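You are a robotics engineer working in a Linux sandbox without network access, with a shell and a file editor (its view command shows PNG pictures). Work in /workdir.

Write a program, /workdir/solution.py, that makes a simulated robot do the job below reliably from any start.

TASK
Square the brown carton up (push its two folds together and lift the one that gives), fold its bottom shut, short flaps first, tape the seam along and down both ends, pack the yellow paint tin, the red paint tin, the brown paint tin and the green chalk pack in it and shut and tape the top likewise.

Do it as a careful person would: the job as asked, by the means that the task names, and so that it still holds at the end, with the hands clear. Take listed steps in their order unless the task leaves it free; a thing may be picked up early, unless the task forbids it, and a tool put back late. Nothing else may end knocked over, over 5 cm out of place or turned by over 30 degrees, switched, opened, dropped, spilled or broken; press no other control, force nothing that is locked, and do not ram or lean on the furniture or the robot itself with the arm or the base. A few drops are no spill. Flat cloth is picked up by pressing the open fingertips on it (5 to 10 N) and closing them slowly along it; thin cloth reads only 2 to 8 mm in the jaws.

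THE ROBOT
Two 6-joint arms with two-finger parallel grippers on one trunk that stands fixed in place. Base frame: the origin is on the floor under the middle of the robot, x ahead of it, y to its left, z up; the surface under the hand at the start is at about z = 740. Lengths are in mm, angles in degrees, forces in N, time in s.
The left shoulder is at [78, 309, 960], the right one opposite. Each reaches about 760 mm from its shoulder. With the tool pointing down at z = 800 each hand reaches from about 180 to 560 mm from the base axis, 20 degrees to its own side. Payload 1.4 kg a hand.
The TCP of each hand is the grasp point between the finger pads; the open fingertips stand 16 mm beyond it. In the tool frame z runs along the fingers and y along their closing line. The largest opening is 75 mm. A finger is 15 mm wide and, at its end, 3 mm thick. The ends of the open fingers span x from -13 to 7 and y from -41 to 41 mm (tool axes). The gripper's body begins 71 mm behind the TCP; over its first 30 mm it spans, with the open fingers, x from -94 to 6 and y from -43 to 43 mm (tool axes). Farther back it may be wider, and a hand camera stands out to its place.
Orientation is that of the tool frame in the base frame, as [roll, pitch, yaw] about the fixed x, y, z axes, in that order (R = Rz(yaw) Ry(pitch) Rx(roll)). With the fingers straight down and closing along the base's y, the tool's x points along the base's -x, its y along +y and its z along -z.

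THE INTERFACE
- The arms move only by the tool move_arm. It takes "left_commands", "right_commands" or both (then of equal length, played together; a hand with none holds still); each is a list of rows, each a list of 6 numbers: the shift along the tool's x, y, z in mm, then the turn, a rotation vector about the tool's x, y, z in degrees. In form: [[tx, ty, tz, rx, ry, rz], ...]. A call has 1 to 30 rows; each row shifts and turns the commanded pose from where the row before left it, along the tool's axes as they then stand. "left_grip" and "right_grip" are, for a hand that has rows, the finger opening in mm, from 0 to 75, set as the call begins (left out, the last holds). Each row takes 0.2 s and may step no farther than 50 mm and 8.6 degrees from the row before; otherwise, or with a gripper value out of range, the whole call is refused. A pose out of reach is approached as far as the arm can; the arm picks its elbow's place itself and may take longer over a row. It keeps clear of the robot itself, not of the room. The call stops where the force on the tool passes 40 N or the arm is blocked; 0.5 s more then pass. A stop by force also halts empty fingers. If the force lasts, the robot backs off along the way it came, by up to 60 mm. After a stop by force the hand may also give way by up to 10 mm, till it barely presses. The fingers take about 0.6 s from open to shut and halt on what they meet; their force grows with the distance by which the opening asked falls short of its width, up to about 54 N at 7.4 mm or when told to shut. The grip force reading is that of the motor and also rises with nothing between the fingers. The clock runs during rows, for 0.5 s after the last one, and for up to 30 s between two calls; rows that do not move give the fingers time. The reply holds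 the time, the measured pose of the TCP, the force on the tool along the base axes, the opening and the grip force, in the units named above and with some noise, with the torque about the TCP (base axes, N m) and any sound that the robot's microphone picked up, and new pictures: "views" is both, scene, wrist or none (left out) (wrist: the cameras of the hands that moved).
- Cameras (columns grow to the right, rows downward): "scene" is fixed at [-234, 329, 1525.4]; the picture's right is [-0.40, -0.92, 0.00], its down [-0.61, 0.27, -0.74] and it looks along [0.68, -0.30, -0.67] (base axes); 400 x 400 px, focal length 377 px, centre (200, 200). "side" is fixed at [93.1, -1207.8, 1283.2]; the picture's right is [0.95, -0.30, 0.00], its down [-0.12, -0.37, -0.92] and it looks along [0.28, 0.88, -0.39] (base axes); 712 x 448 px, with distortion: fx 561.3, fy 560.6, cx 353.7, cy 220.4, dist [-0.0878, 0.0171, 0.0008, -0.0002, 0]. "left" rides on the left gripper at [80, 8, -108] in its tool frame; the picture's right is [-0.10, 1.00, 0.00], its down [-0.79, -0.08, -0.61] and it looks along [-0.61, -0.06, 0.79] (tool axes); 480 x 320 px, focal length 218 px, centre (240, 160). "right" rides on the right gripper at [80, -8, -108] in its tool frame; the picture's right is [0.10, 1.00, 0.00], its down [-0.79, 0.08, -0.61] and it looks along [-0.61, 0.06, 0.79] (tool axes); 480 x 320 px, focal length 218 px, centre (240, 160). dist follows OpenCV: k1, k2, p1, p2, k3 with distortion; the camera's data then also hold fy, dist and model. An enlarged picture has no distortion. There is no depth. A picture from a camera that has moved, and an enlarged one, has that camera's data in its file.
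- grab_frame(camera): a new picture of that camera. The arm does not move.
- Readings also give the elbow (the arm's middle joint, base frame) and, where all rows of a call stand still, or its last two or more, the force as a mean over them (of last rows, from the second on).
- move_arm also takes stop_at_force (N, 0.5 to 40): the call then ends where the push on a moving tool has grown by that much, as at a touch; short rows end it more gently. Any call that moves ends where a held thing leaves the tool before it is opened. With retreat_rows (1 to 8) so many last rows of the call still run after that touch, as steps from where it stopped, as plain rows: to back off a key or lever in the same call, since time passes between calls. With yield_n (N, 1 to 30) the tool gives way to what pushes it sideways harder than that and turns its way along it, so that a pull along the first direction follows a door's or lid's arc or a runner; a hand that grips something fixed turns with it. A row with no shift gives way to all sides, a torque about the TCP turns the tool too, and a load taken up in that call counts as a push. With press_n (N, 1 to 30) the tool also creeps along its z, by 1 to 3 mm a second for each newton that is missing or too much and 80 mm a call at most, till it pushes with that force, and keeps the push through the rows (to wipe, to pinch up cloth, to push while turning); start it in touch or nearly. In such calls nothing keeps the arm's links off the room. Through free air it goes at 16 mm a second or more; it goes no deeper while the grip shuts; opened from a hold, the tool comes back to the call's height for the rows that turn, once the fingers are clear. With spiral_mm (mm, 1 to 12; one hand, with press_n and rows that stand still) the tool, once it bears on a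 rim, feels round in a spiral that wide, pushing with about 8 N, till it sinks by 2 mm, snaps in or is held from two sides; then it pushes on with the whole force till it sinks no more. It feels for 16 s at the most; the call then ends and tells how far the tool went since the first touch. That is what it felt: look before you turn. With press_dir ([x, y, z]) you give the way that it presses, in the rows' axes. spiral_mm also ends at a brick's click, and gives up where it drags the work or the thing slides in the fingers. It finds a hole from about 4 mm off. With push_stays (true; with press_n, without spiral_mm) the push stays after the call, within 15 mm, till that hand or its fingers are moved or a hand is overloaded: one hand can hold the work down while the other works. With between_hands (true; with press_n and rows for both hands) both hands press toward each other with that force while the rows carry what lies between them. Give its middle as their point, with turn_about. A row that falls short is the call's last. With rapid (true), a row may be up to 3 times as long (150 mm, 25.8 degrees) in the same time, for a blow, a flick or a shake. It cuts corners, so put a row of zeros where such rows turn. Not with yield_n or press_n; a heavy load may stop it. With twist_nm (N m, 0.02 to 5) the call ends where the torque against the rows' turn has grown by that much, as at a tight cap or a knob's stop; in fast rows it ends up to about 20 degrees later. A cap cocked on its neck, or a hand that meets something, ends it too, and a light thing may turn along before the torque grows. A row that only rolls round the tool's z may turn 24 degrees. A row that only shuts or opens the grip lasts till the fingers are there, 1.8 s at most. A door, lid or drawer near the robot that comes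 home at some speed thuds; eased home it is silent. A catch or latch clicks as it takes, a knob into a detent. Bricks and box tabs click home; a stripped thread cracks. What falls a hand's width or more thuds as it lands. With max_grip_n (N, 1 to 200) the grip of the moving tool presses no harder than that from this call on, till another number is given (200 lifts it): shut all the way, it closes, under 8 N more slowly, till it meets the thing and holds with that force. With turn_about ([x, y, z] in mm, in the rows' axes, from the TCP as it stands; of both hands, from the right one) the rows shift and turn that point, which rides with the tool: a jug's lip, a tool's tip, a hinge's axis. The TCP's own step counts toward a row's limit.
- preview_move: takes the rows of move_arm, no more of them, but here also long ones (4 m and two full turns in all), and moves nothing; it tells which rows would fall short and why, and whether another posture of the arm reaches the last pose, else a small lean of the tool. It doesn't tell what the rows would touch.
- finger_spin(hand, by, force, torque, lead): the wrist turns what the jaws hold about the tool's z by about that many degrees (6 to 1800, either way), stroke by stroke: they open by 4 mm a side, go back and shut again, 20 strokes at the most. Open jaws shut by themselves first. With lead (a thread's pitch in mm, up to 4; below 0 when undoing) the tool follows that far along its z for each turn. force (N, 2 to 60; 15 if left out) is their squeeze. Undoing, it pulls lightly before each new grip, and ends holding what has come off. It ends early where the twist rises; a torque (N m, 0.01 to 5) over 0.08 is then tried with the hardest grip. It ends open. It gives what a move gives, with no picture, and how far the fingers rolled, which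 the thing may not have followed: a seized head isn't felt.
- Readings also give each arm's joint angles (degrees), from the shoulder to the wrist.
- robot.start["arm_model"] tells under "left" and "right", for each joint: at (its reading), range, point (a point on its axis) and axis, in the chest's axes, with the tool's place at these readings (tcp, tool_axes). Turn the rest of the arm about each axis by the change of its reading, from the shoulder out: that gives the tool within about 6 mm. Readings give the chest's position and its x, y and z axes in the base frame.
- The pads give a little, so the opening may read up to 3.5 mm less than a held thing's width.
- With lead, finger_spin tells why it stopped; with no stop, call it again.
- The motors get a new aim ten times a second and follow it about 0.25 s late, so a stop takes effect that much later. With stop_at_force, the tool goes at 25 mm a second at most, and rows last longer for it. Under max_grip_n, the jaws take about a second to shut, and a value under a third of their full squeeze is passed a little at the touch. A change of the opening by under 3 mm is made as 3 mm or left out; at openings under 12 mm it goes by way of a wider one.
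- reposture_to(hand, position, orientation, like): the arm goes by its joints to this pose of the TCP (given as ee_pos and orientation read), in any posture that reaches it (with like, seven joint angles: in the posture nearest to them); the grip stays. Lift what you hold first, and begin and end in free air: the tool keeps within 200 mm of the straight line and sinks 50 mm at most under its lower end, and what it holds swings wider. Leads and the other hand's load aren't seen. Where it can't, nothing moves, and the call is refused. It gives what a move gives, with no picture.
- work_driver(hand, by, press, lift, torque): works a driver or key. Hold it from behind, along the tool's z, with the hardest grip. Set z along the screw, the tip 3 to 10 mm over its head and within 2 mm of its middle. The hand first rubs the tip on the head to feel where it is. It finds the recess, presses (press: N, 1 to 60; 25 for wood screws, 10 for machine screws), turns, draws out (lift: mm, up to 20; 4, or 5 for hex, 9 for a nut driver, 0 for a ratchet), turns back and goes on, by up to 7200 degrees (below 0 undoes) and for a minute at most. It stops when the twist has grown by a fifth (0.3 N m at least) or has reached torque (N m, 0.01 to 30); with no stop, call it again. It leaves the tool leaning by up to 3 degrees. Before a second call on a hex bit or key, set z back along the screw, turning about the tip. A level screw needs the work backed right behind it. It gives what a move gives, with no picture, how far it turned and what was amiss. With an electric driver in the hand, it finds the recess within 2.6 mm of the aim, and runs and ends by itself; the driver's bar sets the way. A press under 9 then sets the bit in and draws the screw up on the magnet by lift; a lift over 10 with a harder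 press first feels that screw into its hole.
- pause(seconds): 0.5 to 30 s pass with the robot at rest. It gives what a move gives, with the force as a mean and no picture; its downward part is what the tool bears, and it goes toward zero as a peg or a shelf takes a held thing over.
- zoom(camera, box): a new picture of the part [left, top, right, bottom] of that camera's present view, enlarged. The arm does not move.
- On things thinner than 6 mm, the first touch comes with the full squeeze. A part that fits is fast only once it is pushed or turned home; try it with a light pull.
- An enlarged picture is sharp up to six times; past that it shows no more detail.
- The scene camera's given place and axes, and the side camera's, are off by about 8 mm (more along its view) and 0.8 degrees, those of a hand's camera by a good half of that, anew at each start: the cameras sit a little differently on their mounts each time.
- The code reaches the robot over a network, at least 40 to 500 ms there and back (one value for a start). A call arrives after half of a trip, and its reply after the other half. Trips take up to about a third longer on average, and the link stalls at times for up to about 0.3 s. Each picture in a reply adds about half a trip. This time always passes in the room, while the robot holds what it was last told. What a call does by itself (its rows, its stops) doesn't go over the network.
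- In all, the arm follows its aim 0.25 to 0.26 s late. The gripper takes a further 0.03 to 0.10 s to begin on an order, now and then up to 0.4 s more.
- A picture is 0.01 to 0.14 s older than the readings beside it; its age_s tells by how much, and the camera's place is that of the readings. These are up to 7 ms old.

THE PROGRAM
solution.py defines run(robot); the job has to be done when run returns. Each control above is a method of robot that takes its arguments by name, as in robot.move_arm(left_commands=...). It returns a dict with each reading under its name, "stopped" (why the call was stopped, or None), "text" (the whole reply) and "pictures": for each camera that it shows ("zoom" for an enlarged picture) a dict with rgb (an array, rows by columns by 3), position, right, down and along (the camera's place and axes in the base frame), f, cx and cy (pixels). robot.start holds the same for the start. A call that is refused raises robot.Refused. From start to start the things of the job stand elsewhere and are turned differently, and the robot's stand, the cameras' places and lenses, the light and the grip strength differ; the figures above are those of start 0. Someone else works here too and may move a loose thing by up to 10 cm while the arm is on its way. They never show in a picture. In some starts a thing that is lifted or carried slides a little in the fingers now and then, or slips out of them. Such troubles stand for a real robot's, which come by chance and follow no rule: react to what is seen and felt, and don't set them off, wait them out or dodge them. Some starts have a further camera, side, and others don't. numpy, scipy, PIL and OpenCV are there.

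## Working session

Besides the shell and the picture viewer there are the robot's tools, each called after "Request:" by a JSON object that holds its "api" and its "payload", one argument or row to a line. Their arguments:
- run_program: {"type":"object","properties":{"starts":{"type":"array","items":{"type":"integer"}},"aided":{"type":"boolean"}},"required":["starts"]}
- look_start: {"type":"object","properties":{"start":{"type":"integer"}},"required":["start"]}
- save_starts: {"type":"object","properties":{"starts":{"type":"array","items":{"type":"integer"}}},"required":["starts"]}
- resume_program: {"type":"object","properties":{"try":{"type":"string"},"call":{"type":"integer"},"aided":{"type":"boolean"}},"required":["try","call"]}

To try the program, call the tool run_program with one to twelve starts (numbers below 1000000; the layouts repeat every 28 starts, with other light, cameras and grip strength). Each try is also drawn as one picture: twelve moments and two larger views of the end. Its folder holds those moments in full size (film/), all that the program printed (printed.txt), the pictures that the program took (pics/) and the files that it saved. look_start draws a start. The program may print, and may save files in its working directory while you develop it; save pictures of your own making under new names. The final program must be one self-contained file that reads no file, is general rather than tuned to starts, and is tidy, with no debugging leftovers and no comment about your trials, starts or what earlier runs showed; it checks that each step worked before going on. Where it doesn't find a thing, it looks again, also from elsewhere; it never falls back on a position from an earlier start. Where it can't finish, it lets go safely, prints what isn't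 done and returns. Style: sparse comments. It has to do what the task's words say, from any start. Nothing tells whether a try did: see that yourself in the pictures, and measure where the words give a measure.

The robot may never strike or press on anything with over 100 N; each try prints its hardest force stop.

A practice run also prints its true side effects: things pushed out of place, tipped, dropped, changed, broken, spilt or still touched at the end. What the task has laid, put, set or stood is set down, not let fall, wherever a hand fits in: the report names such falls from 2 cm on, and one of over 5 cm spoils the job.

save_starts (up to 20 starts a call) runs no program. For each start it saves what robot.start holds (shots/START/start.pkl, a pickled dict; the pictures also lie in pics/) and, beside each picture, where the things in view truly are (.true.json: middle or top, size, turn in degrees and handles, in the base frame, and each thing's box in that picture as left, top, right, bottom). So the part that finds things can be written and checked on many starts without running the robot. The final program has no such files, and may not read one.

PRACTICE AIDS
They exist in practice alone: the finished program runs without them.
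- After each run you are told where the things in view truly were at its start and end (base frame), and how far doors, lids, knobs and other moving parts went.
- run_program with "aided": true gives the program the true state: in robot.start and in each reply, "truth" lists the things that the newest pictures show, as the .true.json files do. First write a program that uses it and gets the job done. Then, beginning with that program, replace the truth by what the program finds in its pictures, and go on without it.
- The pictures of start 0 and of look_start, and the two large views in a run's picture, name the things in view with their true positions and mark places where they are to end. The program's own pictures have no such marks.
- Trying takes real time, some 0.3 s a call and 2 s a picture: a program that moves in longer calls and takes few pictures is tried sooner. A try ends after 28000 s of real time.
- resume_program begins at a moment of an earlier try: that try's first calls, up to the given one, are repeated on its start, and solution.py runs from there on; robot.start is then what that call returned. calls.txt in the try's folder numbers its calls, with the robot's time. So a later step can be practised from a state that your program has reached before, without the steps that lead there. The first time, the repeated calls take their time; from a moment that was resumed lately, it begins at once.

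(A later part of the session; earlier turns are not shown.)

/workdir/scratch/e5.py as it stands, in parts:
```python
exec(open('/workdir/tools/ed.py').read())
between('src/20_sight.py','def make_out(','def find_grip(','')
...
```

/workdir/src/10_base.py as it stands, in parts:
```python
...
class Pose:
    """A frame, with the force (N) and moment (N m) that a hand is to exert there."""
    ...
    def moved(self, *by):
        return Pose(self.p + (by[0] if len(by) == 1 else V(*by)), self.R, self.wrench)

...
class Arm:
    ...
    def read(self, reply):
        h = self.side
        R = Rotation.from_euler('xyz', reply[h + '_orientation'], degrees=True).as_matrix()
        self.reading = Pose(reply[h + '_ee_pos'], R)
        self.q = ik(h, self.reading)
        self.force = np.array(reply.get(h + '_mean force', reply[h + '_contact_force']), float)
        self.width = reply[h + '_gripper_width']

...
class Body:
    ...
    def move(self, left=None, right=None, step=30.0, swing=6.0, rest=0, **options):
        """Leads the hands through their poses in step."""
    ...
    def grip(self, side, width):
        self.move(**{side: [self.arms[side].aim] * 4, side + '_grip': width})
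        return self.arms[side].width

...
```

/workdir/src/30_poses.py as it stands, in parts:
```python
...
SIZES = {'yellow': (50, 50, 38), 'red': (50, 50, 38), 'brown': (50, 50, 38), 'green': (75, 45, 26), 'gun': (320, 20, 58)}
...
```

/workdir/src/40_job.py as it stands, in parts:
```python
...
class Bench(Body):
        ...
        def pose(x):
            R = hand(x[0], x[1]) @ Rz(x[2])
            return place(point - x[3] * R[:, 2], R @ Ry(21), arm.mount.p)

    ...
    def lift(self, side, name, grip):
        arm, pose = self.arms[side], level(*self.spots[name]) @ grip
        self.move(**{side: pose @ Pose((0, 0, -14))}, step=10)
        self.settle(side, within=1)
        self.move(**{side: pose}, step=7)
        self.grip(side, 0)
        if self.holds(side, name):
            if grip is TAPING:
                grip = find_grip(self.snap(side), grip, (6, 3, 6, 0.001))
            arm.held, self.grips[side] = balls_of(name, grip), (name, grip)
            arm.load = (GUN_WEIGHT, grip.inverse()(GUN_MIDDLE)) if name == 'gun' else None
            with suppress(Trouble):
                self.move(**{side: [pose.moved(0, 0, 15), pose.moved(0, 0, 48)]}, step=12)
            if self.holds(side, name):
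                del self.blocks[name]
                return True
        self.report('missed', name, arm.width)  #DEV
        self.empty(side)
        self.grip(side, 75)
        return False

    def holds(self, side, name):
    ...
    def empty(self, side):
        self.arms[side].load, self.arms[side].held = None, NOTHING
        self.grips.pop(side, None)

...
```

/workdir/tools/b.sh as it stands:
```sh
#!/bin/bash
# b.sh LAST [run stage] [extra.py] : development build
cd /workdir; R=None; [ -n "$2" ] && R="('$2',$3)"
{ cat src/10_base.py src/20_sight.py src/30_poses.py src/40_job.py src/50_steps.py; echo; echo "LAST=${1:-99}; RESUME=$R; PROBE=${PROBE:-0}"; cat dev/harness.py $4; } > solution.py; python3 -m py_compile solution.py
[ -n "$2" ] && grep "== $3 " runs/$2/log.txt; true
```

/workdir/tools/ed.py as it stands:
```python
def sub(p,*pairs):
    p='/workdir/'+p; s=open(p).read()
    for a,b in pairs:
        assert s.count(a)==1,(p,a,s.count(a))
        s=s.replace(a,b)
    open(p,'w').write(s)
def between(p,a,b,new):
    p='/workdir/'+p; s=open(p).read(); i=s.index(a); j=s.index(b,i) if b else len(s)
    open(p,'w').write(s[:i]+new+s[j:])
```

Request:
{"api": "run_program", "payload": {
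  "starts": [57,62],
  "aided": true
}}

```text
start 57: the program ran to its end; ended at 416 s after 283 calls; force stops 0; side effects: none; picture: runs/119_start57/film.png
truly, at the start (base frame, mm): brown carton middle [385.0, -263.0, 742.0], turned -16.0 degrees; yellow paint tin middle [330.0, 47.0, 759.0], turned -167.0 degrees; brown carton inside top [373.0, -306.0, 813.0], turned -16.0 degrees; red paint tin middle [389.0, -61.0, 759.0], turned 134.0 degrees; brown paint tin middle [468.0, 123.0, 759.0], turned 118.0 degrees; green chalk pack middle [378.0, 167.0, 753.0], turned 123.0 degrees; brown carton left wall middle [356.0, -255.0, 748.0], turned to 2.0 degrees (shut 90.0, open 0.0); brown carton left top flap middle [380.0, -175.0, 748.0], turned to 0.0 degrees (shut 90.0, open 0.0); brown carton left bottom flap middle [333.0, -334.0, 748.0], turned to 0.0 degrees (shut 90.0, open 0.0); brown carton front top flap middle [410.0, -180.0, 742.0], turned to 0.0 degrees (shut 90.0, open 0.0); brown carton front bottom flap middle [361.0, -346.0, 742.0], turned to 0.0 degrees (shut 90.0, open 0.0); brown carton back wall middle [519.0, -303.0, 751.0], turned to 178.0 degrees (shut 90.0, open 0.0); brown carton back top flap middle [544.0, -220.0, 751.0], turned to 0.0 degrees (shut 90.0, open 0.0); brown carton back bottom flap middle [495.0, -385.0, 751.0], turned to 0.0 degrees (shut 90.0, open 0.0); brown carton right bottom flap middle [525.0, -390.0, 744.0], turned to -0.0 degrees (shut 90.0, open 0.0); red tape gun middle [479.0, -561.0, 769.0], turned -12.0 degrees
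truly, at the end (base frame, mm): yellow paint tin middle [487.0, 344.0, 759.0], turned -101.0 degrees; brown carton inside top [373.0, -306.0, 813.0], turned -16.0 degrees; red paint tin middle [392.0, 344.0, 759.0], turned 149.0 degrees; brown paint tin middle [286.0, 347.0, 759.0], turned -112.0 degrees; green chalk pack middle [378.0, 167.0, 753.0], turned 123.0 degrees; brown carton left bottom flap middle [333.0, -334.0, 748.0], turned to 0.0 degrees (shut 90.0, open 0.0); brown carton front bottom flap middle [361.0, -346.0, 742.0], turned to 0.0 degrees (shut 90.0, open 0.0); brown carton left wall middle [356.0, -255.0, 748.0], turned to 2.0 degrees (shut 90.0, open 0.0); brown carton back bottom flap middle [495.0, -385.0, 751.0], turned to 0.0 degrees (shut 90.0, open 0.0); brown carton right bottom flap middle [525.0, -390.0, 744.0], turned to -0.0 degrees (shut 90.0, open 0.0); brown carton back wall middle [519.0, -303.0, 751.0], turned to 178.0 degrees (shut 90.0, open 0.0); brown carton left top flap middle [380.0, -175.0, 748.0], turned to 0.0 degrees (shut 90.0, open 0.0); red tape gun middle [479.0, -561.0, 769.0], turned -12.0 degrees; brown carton front top flap middle [410.0, -180.0, 742.0], turned to 0.0 degrees (shut 90.0, open 0.0); brown carton back top flap middle [544.0, -220.0, 751.0], turned to 0.0 degrees (shut 90.0, open 0.0); brown carton right top flap middle [572.0, -232.0, 744.0], turned to -0.0 degrees (shut 90.0, open 0.0)
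truly, parts that move: brown carton left wall turns from 90 (shut) to 0 (open) degrees: 2 at the start, 2 to 2 on the way, 2 at the end; brown carton left top flap turns from 90 (shut) to 0 (open) degrees: 0 at the start, 0 to 0 on the way, 0 at the end; brown carton left bottom flap turns from 90 (shut) to 0 (open) degrees: 0 at the start, 0 to 0 on the way, 0 at the end; brown carton front top flap turns from 90 (shut) to 0 (open) degrees: 0 at the start, 0 to 0 on the way, 0 at the end; brown carton front bottom flap turns from 90 (shut) to 0 (open) degrees: 0 at the start, 0 to 0 on the way, 0 at the end; brown carton back wall turns from 90 (shut) to 0 (open) degrees: 178 at the start, 178 to 178 on the way, 178 at the end; brown carton back top flap turns from 90 (shut) to 0 (open) degrees: 0 at the start, 0 to 0 on the way, 0 at the end; brown carton back bottom flap turns from 90 (shut) to 0 (open) degrees: 0 at the start, 0 to 0 on the way, 0 at the end

start 62: the program ran to its end; ended at 489 s after 255 calls; force stops 0; side effects: none; picture: runs/119_start62/film.png
truly, at the start (base frame, mm): brown carton middle [420.0, -60.0, 742.0], turned -90.0 degrees; yellow paint tin middle [457.0, 199.0, 759.0], turned 2.0 degrees; brown carton inside top [375.0, -60.0, 813.0], turned -90.0 degrees; red paint tin middle [604.0, 130.0, 759.0], turned -175.0 degrees; brown paint tin middle [474.0, 302.0, 759.0], turned -159.0 degrees; green chalk pack middle [342.0, 296.0, 753.0], turned -70.0 degrees; brown carton left bottom flap middle [338.0, -30.0, 748.0], turned to 0.0 degrees (shut 90.0, open 0.0); brown carton front bottom flap middle [334.0, -60.0, 742.0], turned to 0.0 degrees (shut 90.0, open 0.0); brown carton back bottom flap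 middle [334.0, -200.0, 751.0], turned to 0.0 degrees (shut 90.0, open 0.0); brown carton left wall middle [420.0, -30.0, 748.0], turned to 2.0 degrees (shut 90.0, open 0.0); brown carton back wall middle [420.0, -200.0, 751.0], turned to 178.0 degrees (shut 90.0, open 0.0); brown carton left top flap middle [502.0, -30.0, 748.0], turned to 0.0 degrees (shut 90.0, open 0.0); brown carton front top flap middle [506.0, -60.0, 742.0], turned to 0.0 degrees (shut 90.0, open 0.0); brown carton back top flap middle [506.0, -200.0, 751.0], turned to 0.0 degrees (shut 90.0, open 0.0)
truly, at the end (base frame, mm): brown carton middle [420.0, -60.0, 742.0], turned -90.0 degrees; yellow paint tin middle [451.0, 436.0, 759.0], turned -20.0 degrees; brown carton inside top [375.0, -60.0, 813.0], turned -90.0 degrees; red paint tin middle [371.0, 434.0, 759.0], turned 149.0 degrees; brown paint tin middle [289.0, 435.0, 759.0], turned 68.0 degrees; green chalk pack middle [342.0, 296.0, 753.0], turned -70.0 degrees; red tape gun middle [454.0, -456.0, 769.0], turned 10.0 degrees; brown carton right bottom flap middle [338.0, -230.0, 744.0], turned to -0.0 degrees (shut 90.0, open 0.0); brown carton back bottom flap middle [334.0, -200.0, 751.0], turned to 0.0 degrees (shut 90.0, open 0.0); brown carton back wall middle [420.0, -200.0, 751.0], turned to 178.0 degrees (shut 90.0, open 0.0); brown carton back top flap middle [506.0, -200.0, 751.0], turned to 0.0 degrees (shut 90.0, open 0.0)
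truly, parts that move: brown carton left bottom flap turns from 90 (shut) to 0 (open) degrees: 0 at the start, 0 to 0 on the way, 0 at the end; brown carton front bottom flap turns from 90 (shut) to 0 (open) degrees: 0 at the start, 0 to 0 on the way, 0 at the end; brown carton back bottom flap turns from 90 (shut) to 0 (open) degrees: 0 at the start, 0 to 0 on the way, 0 at the end; brown carton left wall turns from 90 (shut) to 0 (open) degrees: 2 at the start, 2 to 2 on the way, 2 at the end; brown carton back wall turns from 90 (shut) to 0 (open) degrees: 178 at the start, 178 to 178 on the way, 178 at the end; brown carton left top flap turns from 90 (shut) to 0 (open) degrees: 0 at the start, 0 to 0 on the way, 0 at the end; brown carton front top flap turns from 90 (shut) to 0 (open) degrees: 0 at the start, 0 to 0 on the way, 0 at the end; brown carton back top flap turns from 90 (shut) to 0 (open) degrees: 0 at the start, 0 to 0 on the way, 0 at the end
```

```bash
cd /workdir; for s in 57 62; do grep -E "TIP|fallen|park|AFTER|TROUBLE|missed|doubt|AGAIN|heard|88$|STOP" runs/119_start$s/log.txt | cut -c1-170; done
```

```text
41 doubt 0.68
43 doubt 0.58
52 park yellow [480. 340.  44.] 9.13 False
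68 doubt 0.33
72 TIP yellow True [328.6 292.5 -71.7]
79 close yellow [328.6 292.5 -71.7] [323.  265.7 -71.7 739. ] 0.37 true [328.5 275.4 765. ] -165.00 88
88 fallen yellow [324.5 270.9  -0.  738.1] 0.51 [322.8 275.6 291.4 739.6] 0.70 true [328.5 275.4 765. ] -165.00 88
90 close yellow [322.8 275.6 291.4 739.6] [322.4 276.1 286.1 740.2] 0.72 true [328.5 275.4 765. ] -165.00 88
92 close yellow [322.4 276.1 286.1 740.2] [319.1 287.9 285.4 739.1] 0.82 true [328.5 275.4 765. ] -165.00 88
101 park yellow [480. 340.   0.] 9.13 True
112 AFTER yellow [477.4 341.    0.  738.4] None
123 park red [380.  340.   48.4] 9.13 False
145 TIP red False [447.2 251.9 -12.7]
152 close red [447.2 251.9 -12.7] [428.7 241.7 -12.7 740.7] 0.70 true [435.2 242.2 765. ] 85.00 88
161 fallen red [430.  241.2   0.  740.4] 0.64 [432.2 241.3 170.6 738.1] 0.99 true [435.2 242.2 765. ] 85.00 88
163 close red [432.2 241.3 170.6 738.1] [429.3 243.3 169.6 740. ] 1.00 true [435.2 242.2 765. ] 85.00 88
165 close red [429.3 243.3 169.6 740. ] [429.  243.2 169.6 739.8] 1.07 true [435.2 242.2 765. ] 85.00 88
173 park red [ 380.  340. -180.] 9.13 True
184 AFTER red [ 384.7  340.7 -180.   739.6] None
194 park brown [300.  280.  -30.9] 8.93 False
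216 TIP brown False [422.3  53.3 -41.4]
223 close brown [422.3  53.3 -41.4] [398.5  74.1 -41.4 738.5] 0.87 true [411.1  65.4 765. ] 48.00 88
232 fallen brown [407.4  64.5   0.  740.2] 0.58 [407.2  67.2 315.4 736.9] 0.86 true [411.1  65.4 765. ] 48.00 88
234 close brown [407.2  67.2 315.4 736.9] [404.1  71.  316.5 740.4] 0.86 true [411.1  65.4 765. ] 48.00 88
236 close brown [404.1  71.  316.5 740.4] [403.4  71.3 318.2 739.6] 0.95 true [411.1  65.4 765. ] 48.00 88
245 park brown [300. 280.  55.] 8.93 False
256 close brown [300. 280.  55.] [293.1 290.1  55.  740.4] 0.68 true [298.7 291.7 764. ] 144.00 88
256 doubt 0.93
264 fallen brown [293.9 291.    0.  739.7] 0.44 [295.2 291.4 233.4 740.1] 0.83 true [298.7 291.7 764. ] 144.00 88
264 AFTER brown [295.2 291.4 233.4 740.1] True
266 close brown [295.2 291.4 233.4 740.1] [294.4 291.8 231.4 740.1] 0.72 true [298.7 291.7 764. ] 144.00 88
268 close brown [294.4 291.8 231.4 740.1] [293.6 293.2 231.1 740.7] 0.61 true [298.7 291.7 764. ] 144.00 88
274 park brown [280. 340. -55.] 7.64 True
283 AFTER brown [279.  346.6 -55.  741.6] None
41 doubt 0.76
52 park yellow [460.  440.   14.3] 9.47 False
68 doubt 0
76 TIP yellow True [383.6 139.8  32.7]
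83 close yellow [383.6 139.8  32.7] [390.1 160.7  32.7 739.7] 0.42 true [389.7 156.8 765. ] -52.00 88
92 fallen yellow [394.8 160.5   0.  737.6] 0.51 [388.9 156.9  30.  739.6] 0.69 true [389.7 156.8 765. ] -52.00 88
94 close yellow [388.9 156.9  30.  739.6] [388.9 157.9  33.1 739.8] 0.62 true [389.7 156.8 765. ] -52.00 88
96 close yellow [388.9 157.9  33.1 739.8] [388.6 156.9  34.4 739.5] 0.63 true [389.7 156.8 765. ] -52.00 88
102 park yellow [460. 440.   0.] 9.47 True
112 AFTER yellow [445.7 438.8   0.  738.8] None
122 park red [340.  440.  -12.6] 9.47 False
144 TIP red False [403.5 131.3 -37. ]
151 close red [403.5 131.3 -37. ] [393.6 143.5 -37.  743.1] 0.74 true [393.7 142.8 765. ] 57.00 88
151 doubt 1.00
160 fallen red [394.8 142.5   0.  740.8] 0.66 [395.8 143.  141.3 740.2] 0.94 true [393.7 142.8 765. ] 57.00 88
162 close red [395.8 143.  141.3 740.2] [396.5 143.3 139.6 739.6] 0.98 true [393.7 142.8 765. ] 57.00 88
164 close red [396.5 143.3 139.6 739.6] [395.6 141.3 138.4 739.3] 1.00 true [393.7 142.8 765. ] 57.00 88
170 park red [ 360.  440. -180.] 9.47 True
182 AFTER red [ 365.6  435.2 -180.   740.3] None
195 park brown [280.  380.  -55.5] 9.27 False
219 TIP brown False [445.5 113.  -70.7]
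235 fallen brown [461.4  79.2   0.  736.2] 0.81 [462.2  77.  157.  736.8] 0.58 true [459.8  78.9 759. ] 69.00 0
246 park brown [280.  440.   -1.2] 9.47 False
255 AFTER brown [285.5 437.7  -1.2 740.6] None
```

```bash
cd /workdir; cat > scratch/e6.py <<'E'
exec(open('/workdir/tools/ed.py').read())
sub('src/40_job.py',('''        self.empty(side)
        self.grip(side, 75)
        return False
''','''        on_edge = name == 'green' and abs(arm.width - SIZES[name][2]) < 6
        self.empty(side)
        self.grip(side, 75)
        if on_edge:  # pushed by its top, it falls flat again
            self.move(**{side: [pose.moved(0, 0, 22), pose.moved(0, 0, 22) @ Pose((0, 55, 0))]}, step=12)
        return False
'''))
E
python3 scratch/e6.py; tools/b.sh 99
```

```text
(no output)
```

Request:
{"api": "run_program", "payload": {
  "starts": [56,62,70,71,72,74,75,76,77,78,79,80],
  "aided": true
}}

```text
start 56: the program ran to its end; ended at 3013 s after 1543 calls; force stops 0; side effects: none; picture: runs/120_start56/film.png
truly, at the start (base frame, mm): brown carton middle [391.0, -208.0, 742.0], turned -110.0 degrees; yellow paint tin middle [368.0, 18.0, 759.0], turned 62.0 degrees; brown carton inside top [350.0, -192.0, 813.0], turned -110.0 degrees; red paint tin middle [369.0, 192.0, 759.0], turned 145.0 degrees; brown paint tin middle [469.0, 87.0, 759.0], turned 75.0 degrees; green chalk pack middle [279.0, 107.0, 753.0], turned -117.0 degrees; brown carton left wall middle [402.0, -180.0, 748.0], turned to 2.0 degrees (shut 90.0, open 0.0); brown carton left bottom flap middle [325.0, -151.0, 748.0], turned to 0.0 degrees (shut 90.0, open 0.0); brown carton front bottom flap middle [311.0, -178.0, 742.0], turned to 0.0 degrees (shut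 90.0, open 0.0); brown carton left top flap middle [479.0, -209.0, 748.0], turned to 0.0 degrees (shut 90.0, open 0.0); brown carton front top flap middle [472.0, -238.0, 742.0], turned to 0.0 degrees (shut 90.0, open 0.0); brown carton back wall middle [343.0, -339.0, 751.0], turned to 178.0 degrees (shut 90.0, open 0.0); brown carton back bottom flap middle [262.0, -309.0, 751.0], turned to 0.0 degrees (shut 90.0, open 0.0); brown carton right wall middle [332.0, -367.0, 744.0], turned to 2.0 degrees (shut 90.0, open 0.0); brown carton back top flap middle [423.0, -369.0, 751.0], turned to 0.0 degrees (shut 90.0, open 0.0); brown carton right bottom flap middle [255.0, -338.0, 744.0], turned to -0.0 degrees (shut 90.0, open 0.0)
truly, at the end (base frame, mm): brown carton middle [456.0, 212.0, 792.0], turned -16.0 degrees; yellow paint tin middle [464.0, 95.0, 766.0], turned 124.0 degrees; brown carton inside top [435.0, 143.0, 748.0], turned -16.0 degrees; red paint tin middle [413.0, 189.0, 766.0], turned 99.0 degrees; brown paint tin middle [486.0, 171.0, 766.0], turned -4.0 degrees; green chalk pack middle [395.0, 122.0, 760.0], turned 74.0 degrees; brown carton left top flap middle [374.0, 162.0, 839.0], turned to 90.0 degrees (shut 90.0, open 0.0); brown carton front top flap middle [446.0, 178.0, 843.0], turned to 90.3 degrees (shut 90.0, open 0.0); brown carton left wall middle [340.0, 171.0, 792.0], turned to 88.2 degrees (shut 90.0, open 0.0); brown carton back top flap middle [429.0, 107.0, 843.0], turned to 90.1 degrees (shut 90.0, open 0.0); red tape gun middle [454.0, -595.0, 769.0], turned -10.0 degrees; brown carton left bottom flap middle [374.0, 162.0, 745.0], turned to 89.7 degrees (shut 90.0, open 0.0); brown carton right top flap middle [500.0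, 123.0, 839.0], turned to 90.0 degrees (shut 90.0, open 0.0); brown carton back wall middle [419.0, 73.0, 792.0], turned to 91.8 degrees (shut 90.0, open 0.0); brown carton back bottom flap middle [429.0, 107.0, 742.0], turned to 90.0 degrees (shut 90.0, open 0.0); brown carton right wall middle [535.0, 113.0, 792.0], turned to 88.2 degrees (shut 90.0, open 0.0)
truly, parts that move: brown carton left wall turns from 90 (shut) to 0 (open) degrees: 2 at the start, 2 to 135.1 on the way, 88.2 at the end; brown carton left bottom flap turns from 90 (shut) to 0 (open) degrees: 0 at the start, 0 to 138.6 on the way, 89.7 at the end; brown carton front bottom flap turns from 90 (shut) to 0 (open) degrees: 0 at the start, -1.7 to 90.4 on the way, 90 at the end; brown carton left top flap turns from 90 (shut) to 0 (open) degrees: 0 at the start, 0 to 137.8 on the way, 90 at the end; brown carton front top flap turns from 90 (shut) to 0 (open) degrees: 0 at the start, -1 to 90.3 on the way, 90.3 at the end; brown carton back wall turns from 90 (shut) to 0 (open) degrees: 178 at the start, 45 to 178 on the way, 91.8 at the end; brown carton back bottom flap turns from 90 (shut) to 0 (open) degrees: 0 at the start, -18.6 to 90.3 on the way, 90 at the end; brown carton right wall turns from 90 (shut) to 0 (open) degrees: 2 at the start, 2 to 135.1 on the way, 88.2 at the end
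done 1543

start 62: the program ran to its end; ended at 2371 s after 1061 calls; force stops 0; side effects: none; picture: runs/120_start62/film.png
truly, at the start (base frame, mm): brown carton middle [420.0, -60.0, 742.0], turned -90.0 degrees; yellow paint tin middle [457.0, 199.0, 759.0], turned 2.0 degrees; brown carton inside top [375.0, -60.0, 813.0], turned -90.0 degrees; red paint tin middle [604.0, 130.0, 759.0], turned -175.0 degrees; brown paint tin middle [474.0, 302.0, 759.0], turned -159.0 degrees; green chalk pack middle [342.0, 296.0, 753.0], turned -70.0 degrees; brown carton left bottom flap middle [338.0, -30.0, 748.0], turned to 0.0 degrees (shut 90.0, open 0.0); brown carton front bottom flap middle [334.0, -60.0, 742.0], turned to 0.0 degrees (shut 90.0, open 0.0); brown carton back bottom flap middle [334.0, -200.0, 751.0], turned to 0.0 degrees (shut 90.0, open 0.0); brown carton left wall middle [420.0, -30.0, 748.0], turned to 2.0 degrees (shut 90.0, open 0.0); brown carton back wall middle [420.0, -200.0, 751.0], turned to 178.0 degrees (shut 90.0, open 0.0); brown carton left top flap middle [502.0, -30.0, 748.0], turned to 0.0 degrees (shut 90.0, open 0.0); brown carton front top flap middle [506.0, -60.0, 742.0], turned to 0.0 degrees (shut 90.0, open 0.0); brown carton back top flap middle [506.0, -200.0, 751.0], turned to 0.0 degrees (shut 90.0, open 0.0)
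truly, at the end (base frame, mm): brown carton middle [525.0, 6.0, 792.0], turned -28.0 degrees; yellow paint tin middle [509.0, -115.0, 766.0], turned 119.0 degrees; brown carton inside top [492.0, -58.0, 748.0], turned -28.0 degrees; red paint tin middle [476.0, -9.0, 766.0], turned 86.0 degrees; brown paint tin middle [547.0, -43.0, 766.0], turned 119.0 degrees; green chalk pack middle [447.0, -67.0, 760.0], turned 62.0 degrees; red tape gun middle [453.0, -456.0, 769.0], turned 11.0 degrees; brown carton back wall middle [464.0, -124.0, 792.0], turned to 92.8 degrees (shut 90.0, open 0.0); brown carton back top flap middle [481.0, -93.0, 843.0], turned to 90.1 degrees (shut 90.0, open 0.0); brown carton left top flap middle [437.0, -27.0, 839.0], turned to 89.9 degrees (shut 90.0, open 0.0); brown carton right top flap middle [552.0, -91.0, 839.0], turned to 89.9 degrees (shut 90.0, open 0.0)
truly, parts that move: brown carton left bottom flap turns from 90 (shut) to 0 (open) degrees: 0 at the start, 0 to 137.3 on the way, 89.7 at the end; brown carton front bottom flap turns from 90 (shut) to 0 (open) degrees: 0 at the start, -2.1 to 90.4 on the way, 90 at the end; brown carton back bottom flap turns from 90 (shut) to 0 (open) degrees: 0 at the start, -18.7 to 90.3 on the way, 90 at the end; brown carton left wall turns from 90 (shut) to 0 (open) degrees: 2 at the start, 2 to 135 on the way, 87.2 at the end; brown carton back wall turns from 90 (shut) to 0 (open) degrees: 178 at the start, 45 to 178 on the way, 92.8 at the end; brown carton left top flap turns from 90 (shut) to 0 (open) degrees: 0 at the start, 0 to 137.8 on the way, 89.9 at the end; brown carton front top flap turns from 90 (shut) to 0 (open) degrees: 0 at the start, -1.3 to 90.3 on the way, 90.3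 at the end; brown carton back top flap turns from 90 (shut) to 0 (open) degrees: 0 at the start, -1.8 to 90.4 on the way, 90.1 at the end
done 1061

start 70: the program ran to its end; ended at 2034 s after 1092 calls; force stops 0; side effects: none; picture: runs/120_start70/film.png
truly, at the start (base frame, mm): brown carton middle [445.0, -75.0, 742.0], turned -68.0 degrees; yellow paint tin middle [555.0, 319.0, 759.0], turned -62.0 degrees; brown carton inside top [403.0, -92.0, 813.0], turned -68.0 degrees; red paint tin middle [398.0, 211.0, 759.0], turned -160.0 degrees; brown paint tin middle [506.0, 186.0, 759.0], turned -164.0 degrees; green chalk pack middle [656.0, 103.0, 753.0], turned 73.0 degrees; brown carton left bottom flap middle [357.0, -78.0, 748.0], turned to 0.0 degrees (shut 90.0, open 0.0); brown carton front bottom flap middle [365.0, -107.0, 742.0], turned to 0.0 degrees (shut 90.0, open 0.0); brown carton left wall middle [434.0, -47.0, 748.0], turned to 2.0 degrees (shut 90.0, open 0.0); brown carton back bottom flap middle [416.0, -237.0, 751.0], turned to 0.0 degrees (shut 90.0, open 0.0); brown carton left top flap middle [510.0, -17.0, 748.0], turned to 0.0 degrees (shut 90.0, open 0.0); brown carton right bottom flap middle [431.0, -264.0, 744.0], turned to -0.0 degrees (shut 90.0, open 0.0); brown carton front top flap middle [525.0, -43.0, 742.0], turned to 0.0 degrees (shut 90.0, open 0.0); brown carton back wall middle [497.0, -205.0, 751.0], turned to 178.0 degrees (shut 90.0, open 0.0); brown carton right wall middle [508.0, -233.0, 744.0], turned to 2.0 degrees (shut 90.0, open 0.0); brown carton back top flap middle [577.0, -173.0, 751.0], turned to 0.0 degrees (shut 90.0, open 0.0)
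truly, at the end (base frame, mm): brown carton middle [523.0, 1.0, 792.0], turned -27.0 degrees; yellow paint tin middle [510.0, -116.0, 766.0], turned 29.0 degrees; brown carton inside top [490.0, -63.0, 748.0], turned -27.0 degrees; red paint tin middle [477.0, -12.0, 766.0], turned 149.0 degrees; brown paint tin middle [551.0, -45.0, 766.0], turned 94.0 degrees; green chalk pack middle [447.0, -76.0, 760.0], turned -117.0 degrees; red tape gun middle [528.0, -480.0, 769.0], turned 8.0 degrees; brown carton back wall middle [463.0, -130.0, 792.0], turned to 92.8 degrees (shut 90.0, open 0.0); brown carton back top flap middle [479.0, -98.0, 843.0], turned to 90.2 degrees (shut 90.0, open 0.0); brown carton left top flap middle [435.0, -33.0, 839.0], turned to 89.9 degrees (shut 90.0, open 0.0); brown carton right top flap middle [551.0, -96.0, 839.0], turned to 89.9 degrees (shut 90.0, open 0.0)
truly, parts that move: brown carton left bottom flap turns from 90 (shut) to 0 (open) degrees: 0 at the start, 0 to 137.7 on the way, 89.7 at the end; brown carton front bottom flap turns from 90 (shut) to 0 (open) degrees: 0 at the start, -1.3 to 90.4 on the way, 90 at the end; brown carton left wall turns from 90 (shut) to 0 (open) degrees: 2 at the start, 2 to 135 on the way, 87.2 at the end; brown carton back bottom flap turns from 90 (shut) to 0 (open) degrees: 0 at the start, -18.5 to 90.3 on the way, 90 at the end; brown carton left top flap turns from 90 (shut) to 0 (open) degrees: 0 at the start, 0 to 137.8 on the way, 89.9 at the end; brown carton right bottom flap turns from 90 (shut) to 0 (open) degrees: -0 at the start, -0 to 132 on the way, 89.7 at the end; brown carton front top flap turns from 90 (shut) to 0 (open) degrees: 0 at the start, -0.2 to 90.3 on the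 way, 90.3 at the end; brown carton back wall turns from 90 (shut) to 0 (open) degrees: 178 at the start, 45 to 178 on the way, 92.8 at the end
done 1092

start 71: the program ran to its end; ended at 2393 s after 1199 calls; force stops 0; side effects: none; picture: runs/120_start71/film.png
truly, at the start (base frame, mm): brown carton middle [522.0, -98.0, 742.0], turned -106.0 degrees; yellow paint tin middle [654.0, 166.0, 759.0], turned -15.0 degrees; brown carton inside top [479.0, -86.0, 813.0], turned -106.0 degrees; red paint tin middle [504.0, 137.0, 759.0], turned 4.0 degrees; brown paint tin middle [751.0, 244.0, 759.0], turned -104.0 degrees; green chalk pack middle [408.0, 116.0, 753.0], turned 134.0 degrees; brown carton back bottom flap middle [400.0, -209.0, 751.0], turned to 0.0 degrees (shut 90.0, open 0.0); brown carton right bottom flap middle [396.0, -239.0, 744.0], turned to -0.0 degrees (shut 90.0, open 0.0); brown carton front bottom flap middle [439.0, -74.0, 742.0], turned to 0.0 degrees (shut 90.0, open 0.0); brown carton back wall middle [483.0, -233.0, 751.0], turned to 178.0 degrees (shut 90.0, open 0.0); brown carton left bottom flap middle [451.0, -47.0, 748.0], turned to 0.0 degrees (shut 90.0, open 0.0); brown carton left wall middle [530.0, -69.0, 748.0], turned to 2.0 degrees (shut 90.0, open 0.0); brown carton back top flap middle [566.0, -257.0, 751.0], turned to 0.0 degrees (shut 90.0, open 0.0); brown carton front top flap middle [605.0, -122.0, 742.0], turned to 0.0 degrees (shut 90.0, open 0.0); brown carton left top flap middle [610.0, -92.0, 748.0], turned to 0.0 degrees (shut 90.0, open 0.0); red tape gun middle [570.0, -493.0, 769.0], turned 1.0 degrees
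truly, at the end (base frame, mm): brown carton middle [520.0, 33.0, 792.0], turned -33.0 degrees; yellow paint tin middle [496.0, -85.0, 766.0], turned 93.0 degrees; brown carton inside top [481.0, -27.0, 748.0], turned -33.0 degrees; red paint tin middle [476.0, 27.0, 766.0], turned -99.0 degrees; brown paint tin middle [538.0, -17.0, 766.0], turned -180.0 degrees; green chalk pack middle [438.0, -36.0, 760.0], turned 58.0 degrees; red tape gun middle [567.0, -492.0, 769.0], turned 0.0 degrees; brown carton back wall middle [447.0, -90.0, 792.0], turned to 92.8 degrees (shut 90.0, open 0.0); brown carton back top flap middle [466.0, -61.0, 843.0], turned to 90.1 degrees (shut 90.0, open 0.0); brown carton right top flap middle [538.0, -66.0, 839.0], turned to 90.0 degrees (shut 90.0, open 0.0)
truly, parts that move: brown carton back bottom flap turns from 90 (shut) to 0 (open) degrees: 0 at the start, -19.1 to 90.3 on the way, 90 at the end; brown carton right bottom flap turns from 90 (shut) to 0 (open) degrees: -0 at the start, -0 to 132.9 on the way, 89.7 at the end; brown carton front bottom flap turns from 90 (shut) to 0 (open) degrees: 0 at the start, -1.4 to 90.3 on the way, 90 at the end; brown carton back wall turns from 90 (shut) to 0 (open) degrees: 178 at the start, 45 to 178 on the way, 92.8 at the end; brown carton left bottom flap turns from 90 (shut) to 0 (open) degrees: 0 at the start, 0 to 151 on the way, 89.7 at the end; brown carton left wall turns from 90 (shut) to 0 (open) degrees: 2 at the start, 2 to 135 on the way, 87.2 at the end; brown carton back top flap turns from 90 (shut) to 0 (open) degrees: 0 at the start, -1.3 to 90.4 on the way, 90.1 at the end; brown carton front top flap turns from 90 (shut) to 0 (open) degrees: 0 at the start,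 -1.1 to 90.3 on the way, 90.3 at the end
done 1199

start 72: the program ran to its end; ended at 2396 s after 1143 calls; force stops 0; side effects: none; picture: runs/120_start72/film.png
truly, at the start (base frame, mm): brown carton middle [509.0, -181.0, 742.0], turned -76.0 degrees; yellow paint tin middle [616.0, 27.0, 759.0], turned -165.0 degrees; brown carton inside top [466.0, -192.0, 813.0], turned -76.0 degrees; red paint tin middle [412.0, -1.0, 759.0], turned -94.0 degrees; brown paint tin middle [636.0, 148.0, 759.0], turned 147.0 degrees; green chalk pack middle [424.0, 99.0, 753.0], turned 3.0 degrees; brown carton left bottom flap middle [422.0, -171.0, 748.0], turned to 0.0 degrees (shut 90.0, open 0.0); brown carton front bottom flap middle [426.0, -202.0, 742.0], turned to 0.0 degrees (shut 90.0, open 0.0); brown carton back bottom flap middle [459.0, -337.0, 751.0], turned to 0.0 degrees (shut 90.0, open 0.0); brown carton left wall middle [502.0, -152.0, 748.0], turned to 2.0 degrees (shut 90.0, open 0.0); brown carton right bottom flap middle [470.0, -366.0, 744.0], turned to -0.0 degrees (shut 90.0, open 0.0); brown carton back wall middle [543.0, -317.0, 751.0], turned to 178.0 degrees (shut 90.0, open 0.0); brown carton right wall middle [550.0, -346.0, 744.0], turned to 2.0 degrees (shut 90.0, open 0.0); brown carton left top flap middle [582.0, -132.0, 748.0], turned to 0.0 degrees (shut 90.0, open 0.0); brown carton front top flap middle [593.0, -160.0, 742.0], turned to 0.0 degrees (shut 90.0, open 0.0); brown carton back top flap middle [627.0, -296.0, 751.0], turned to 0.0 degrees (shut 90.0, open 0.0)
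truly, at the end (base frame, mm): brown carton middle [521.0, 7.0, 792.0], turned -27.0 degrees; yellow paint tin middle [510.0, -116.0, 766.0], turned -76.0 degrees; brown carton inside top [489.0, -58.0, 748.0], turned -27.0 degrees; red paint tin middle [478.0, -6.0, 766.0], turned -121.0 degrees; brown paint tin middle [549.0, -40.0, 766.0], turned -29.0 degrees; green chalk pack middle [447.0, -72.0, 760.0], turned 64.0 degrees; red tape gun middle [519.0, -572.0, 769.0], turned 36.0 degrees; brown carton back wall middle [463.0, -125.0, 792.0], turned to 92.8 degrees (shut 90.0, open 0.0); brown carton back top flap middle [479.0, -93.0, 843.0], turned to 90.1 degrees (shut 90.0, open 0.0); brown carton left top flap middle [433.0, -28.0, 839.0], turned to 89.9 degrees (shut 90.0, open 0.0); brown carton right top flap middle [550.0, -90.0, 839.0], turned to 89.9 degrees (shut 90.0, open 0.0)
truly, parts that move: brown carton left bottom flap turns from 90 (shut) to 0 (open) degrees: 0 at the start, 0 to 138.2 on the way, 89.7 at the end; brown carton front bottom flap turns from 90 (shut) to 0 (open) degrees: 0 at the start, -0.8 to 90.3 on the way, 90 at the end; brown carton back bottom flap turns from 90 (shut) to 0 (open) degrees: 0 at the start, -18.6 to 90.3 on the way, 90 at the end; brown carton left wall turns from 90 (shut) to 0 (open) degrees: 2 at the start, 2 to 135 on the way, 87.2 at the end; brown carton right bottom flap turns from 90 (shut) to 0 (open) degrees: -0 at the start, -0 to 133.1 on the way, 89.7 at the end; brown carton back wall turns from 90 (shut) to 0 (open) degrees: 178 at the start, 45 to 178 on the way, 92.8 at the end; brown carton right wall turns from 90 (shut) to 0 (open) degrees: 2 at the start, 2 to 135 on the way, 87.2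 at the end; brown carton left top flap turns from 90 (shut) to 0 (open) degrees: 0 at the start, 0 to 137.9 on the way, 89.9 at the end
done 1143

start 74: the program ran to its end; ended at 2030 s after 1151 calls; force stops 0; side effects: none; picture: runs/120_start74/film.png
truly, at the start (base frame, mm): brown carton middle [344.0, -132.0, 742.0], turned -95.0 degrees; yellow paint tin middle [515.0, 28.0, 759.0], turned 136.0 degrees; brown carton inside top [299.0, -129.0, 813.0], turned -95.0 degrees; red paint tin middle [524.0, 180.0, 759.0], turned 123.0 degrees; brown paint tin middle [359.0, 157.0, 759.0], turned 54.0 degrees; green chalk pack middle [254.0, 94.0, 753.0], turned 123.0 degrees; brown carton left bottom flap middle [264.0, -96.0, 748.0], turned to 0.0 degrees (shut 90.0, open 0.0); brown carton left wall middle [346.0, -102.0, 748.0], turned to 2.0 degrees (shut 90.0, open 0.0); brown carton front bottom flap middle [258.0, -125.0, 742.0], turned to 0.0 degrees (shut 90.0, open 0.0); brown carton back wall middle [332.0, -272.0, 751.0], turned to 178.0 degrees (shut 90.0, open 0.0); brown carton back bottom flap middle [246.0, -265.0, 751.0], turned to 0.0 degrees (shut 90.0, open 0.0); brown carton left top flap middle [428.0, -109.0, 748.0], turned to 0.0 degrees (shut 90.0, open 0.0); brown carton front top flap middle [430.0, -139.0, 742.0], turned to 0.0 degrees (shut 90.0, open 0.0); brown carton right bottom flap middle [248.0, -295.0, 744.0], turned to -0.0 degrees (shut 90.0, open 0.0); brown carton right wall middle [330.0, -302.0, 744.0], turned to 2.0 degrees (shut 90.0, open 0.0); brown carton back top flap middle [418.0, -279.0, 751.0], turned to 0.0 degrees (shut 90.0, open 0.0)
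truly, at the end (base frame, mm): brown carton middle [511.0, 33.0, 792.0], turned -34.0 degrees; yellow paint tin middle [484.0, -83.0, 766.0], turned 168.0 degrees; brown carton inside top [470.0, -27.0, 748.0], turned -34.0 degrees; red paint tin middle [472.0, 19.0, 766.0], turned 46.0 degrees; brown paint tin middle [531.0, -16.0, 766.0], turned -44.0 degrees; green chalk pack middle [426.0, -35.0, 760.0], turned -124.0 degrees; red tape gun middle [397.0, -506.0, 769.0], turned 10.0 degrees; brown carton back wall middle [435.0, -90.0, 792.0], turned to 92.8 degrees (shut 90.0, open 0.0); brown carton back top flap middle [455.0, -60.0, 843.0], turned to 90.2 degrees (shut 90.0, open 0.0)
truly, parts that move: brown carton left bottom flap turns from 90 (shut) to 0 (open) degrees: 0 at the start, 0 to 136.7 on the way, 89.7 at the end; brown carton left wall turns from 90 (shut) to 0 (open) degrees: 2 at the start, 2 to 135 on the way, 87.2 at the end; brown carton front bottom flap turns from 90 (shut) to 0 (open) degrees: 0 at the start, -0.9 to 90.3 on the way, 90 at the end; brown carton back wall turns from 90 (shut) to 0 (open) degrees: 178 at the start, 45 to 178 on the way, 92.8 at the end; brown carton back bottom flap turns from 90 (shut) to 0 (open) degrees: 0 at the start, -19.7 to 90.3 on the way, 90 at the end; brown carton left top flap turns from 90 (shut) to 0 (open) degrees: 0 at the start, 0 to 154.5 on the way, 90 at the end; brown carton front top flap turns from 90 (shut) to 0 (open) degrees: 0 at the start, -0.7 to 90.3 on the way, 90.3 at the end; brown carton right bottom flap turns from 90 (shut) to 0 (open) degrees: -0 at the start, -0 to 135.5 on the way, 89.7 at the end
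done 1151

start 75: the program ran to its end; ended at 2339 s after 1134 calls; force stops 0; side effects: none; picture: runs/120_start75/film.png
truly, at the start (base frame, mm): yellow paint tin middle [579.0, 183.0, 759.0], turned 48.0 degrees; brown carton inside top [455.0, -48.0, 813.0], turned -88.0 degrees; red paint tin middle [663.0, 174.0, 759.0], turned -99.0 degrees; brown paint tin middle [476.0, 119.0, 759.0], turned 180.0 degrees; green chalk pack middle [417.0, 236.0, 753.0], turned -93.0 degrees; brown carton left bottom flap middle [415.0, -20.0, 748.0], turned to 0.0 degrees (shut 90.0, open 0.0); brown carton front bottom flap middle [413.0, -50.0, 742.0], turned to 0.0 degrees (shut 90.0, open 0.0); brown carton back bottom flap middle [419.0, -190.0, 751.0], turned to 0.0 degrees (shut 90.0, open 0.0); brown carton right bottom flap middle [424.0, -220.0, 744.0], turned to -0.0 degrees (shut 90.0, open 0.0); brown carton left wall middle [498.0, -16.0, 748.0], turned to 2.0 degrees (shut 90.0, open 0.0); brown carton back wall middle [505.0, -186.0, 751.0], turned to 178.0 degrees (shut 90.0, open 0.0); brown carton right wall middle [506.0, -216.0, 744.0], turned to 2.0 degrees (shut 90.0, open 0.0); brown carton left top flap middle [580.0, -13.0, 748.0], turned to 0.0 degrees (shut 90.0, open 0.0); brown carton front top flap middle [585.0, -43.0, 742.0], turned to 0.0 degrees (shut 90.0, open 0.0); brown carton back top flap middle [591.0, -182.0, 751.0], turned to 0.0 degrees (shut 90.0, open 0.0); brown carton right top flap middle [589.0, -213.0, 744.0], turned to -0.0 degrees (shut 90.0, open 0.0)
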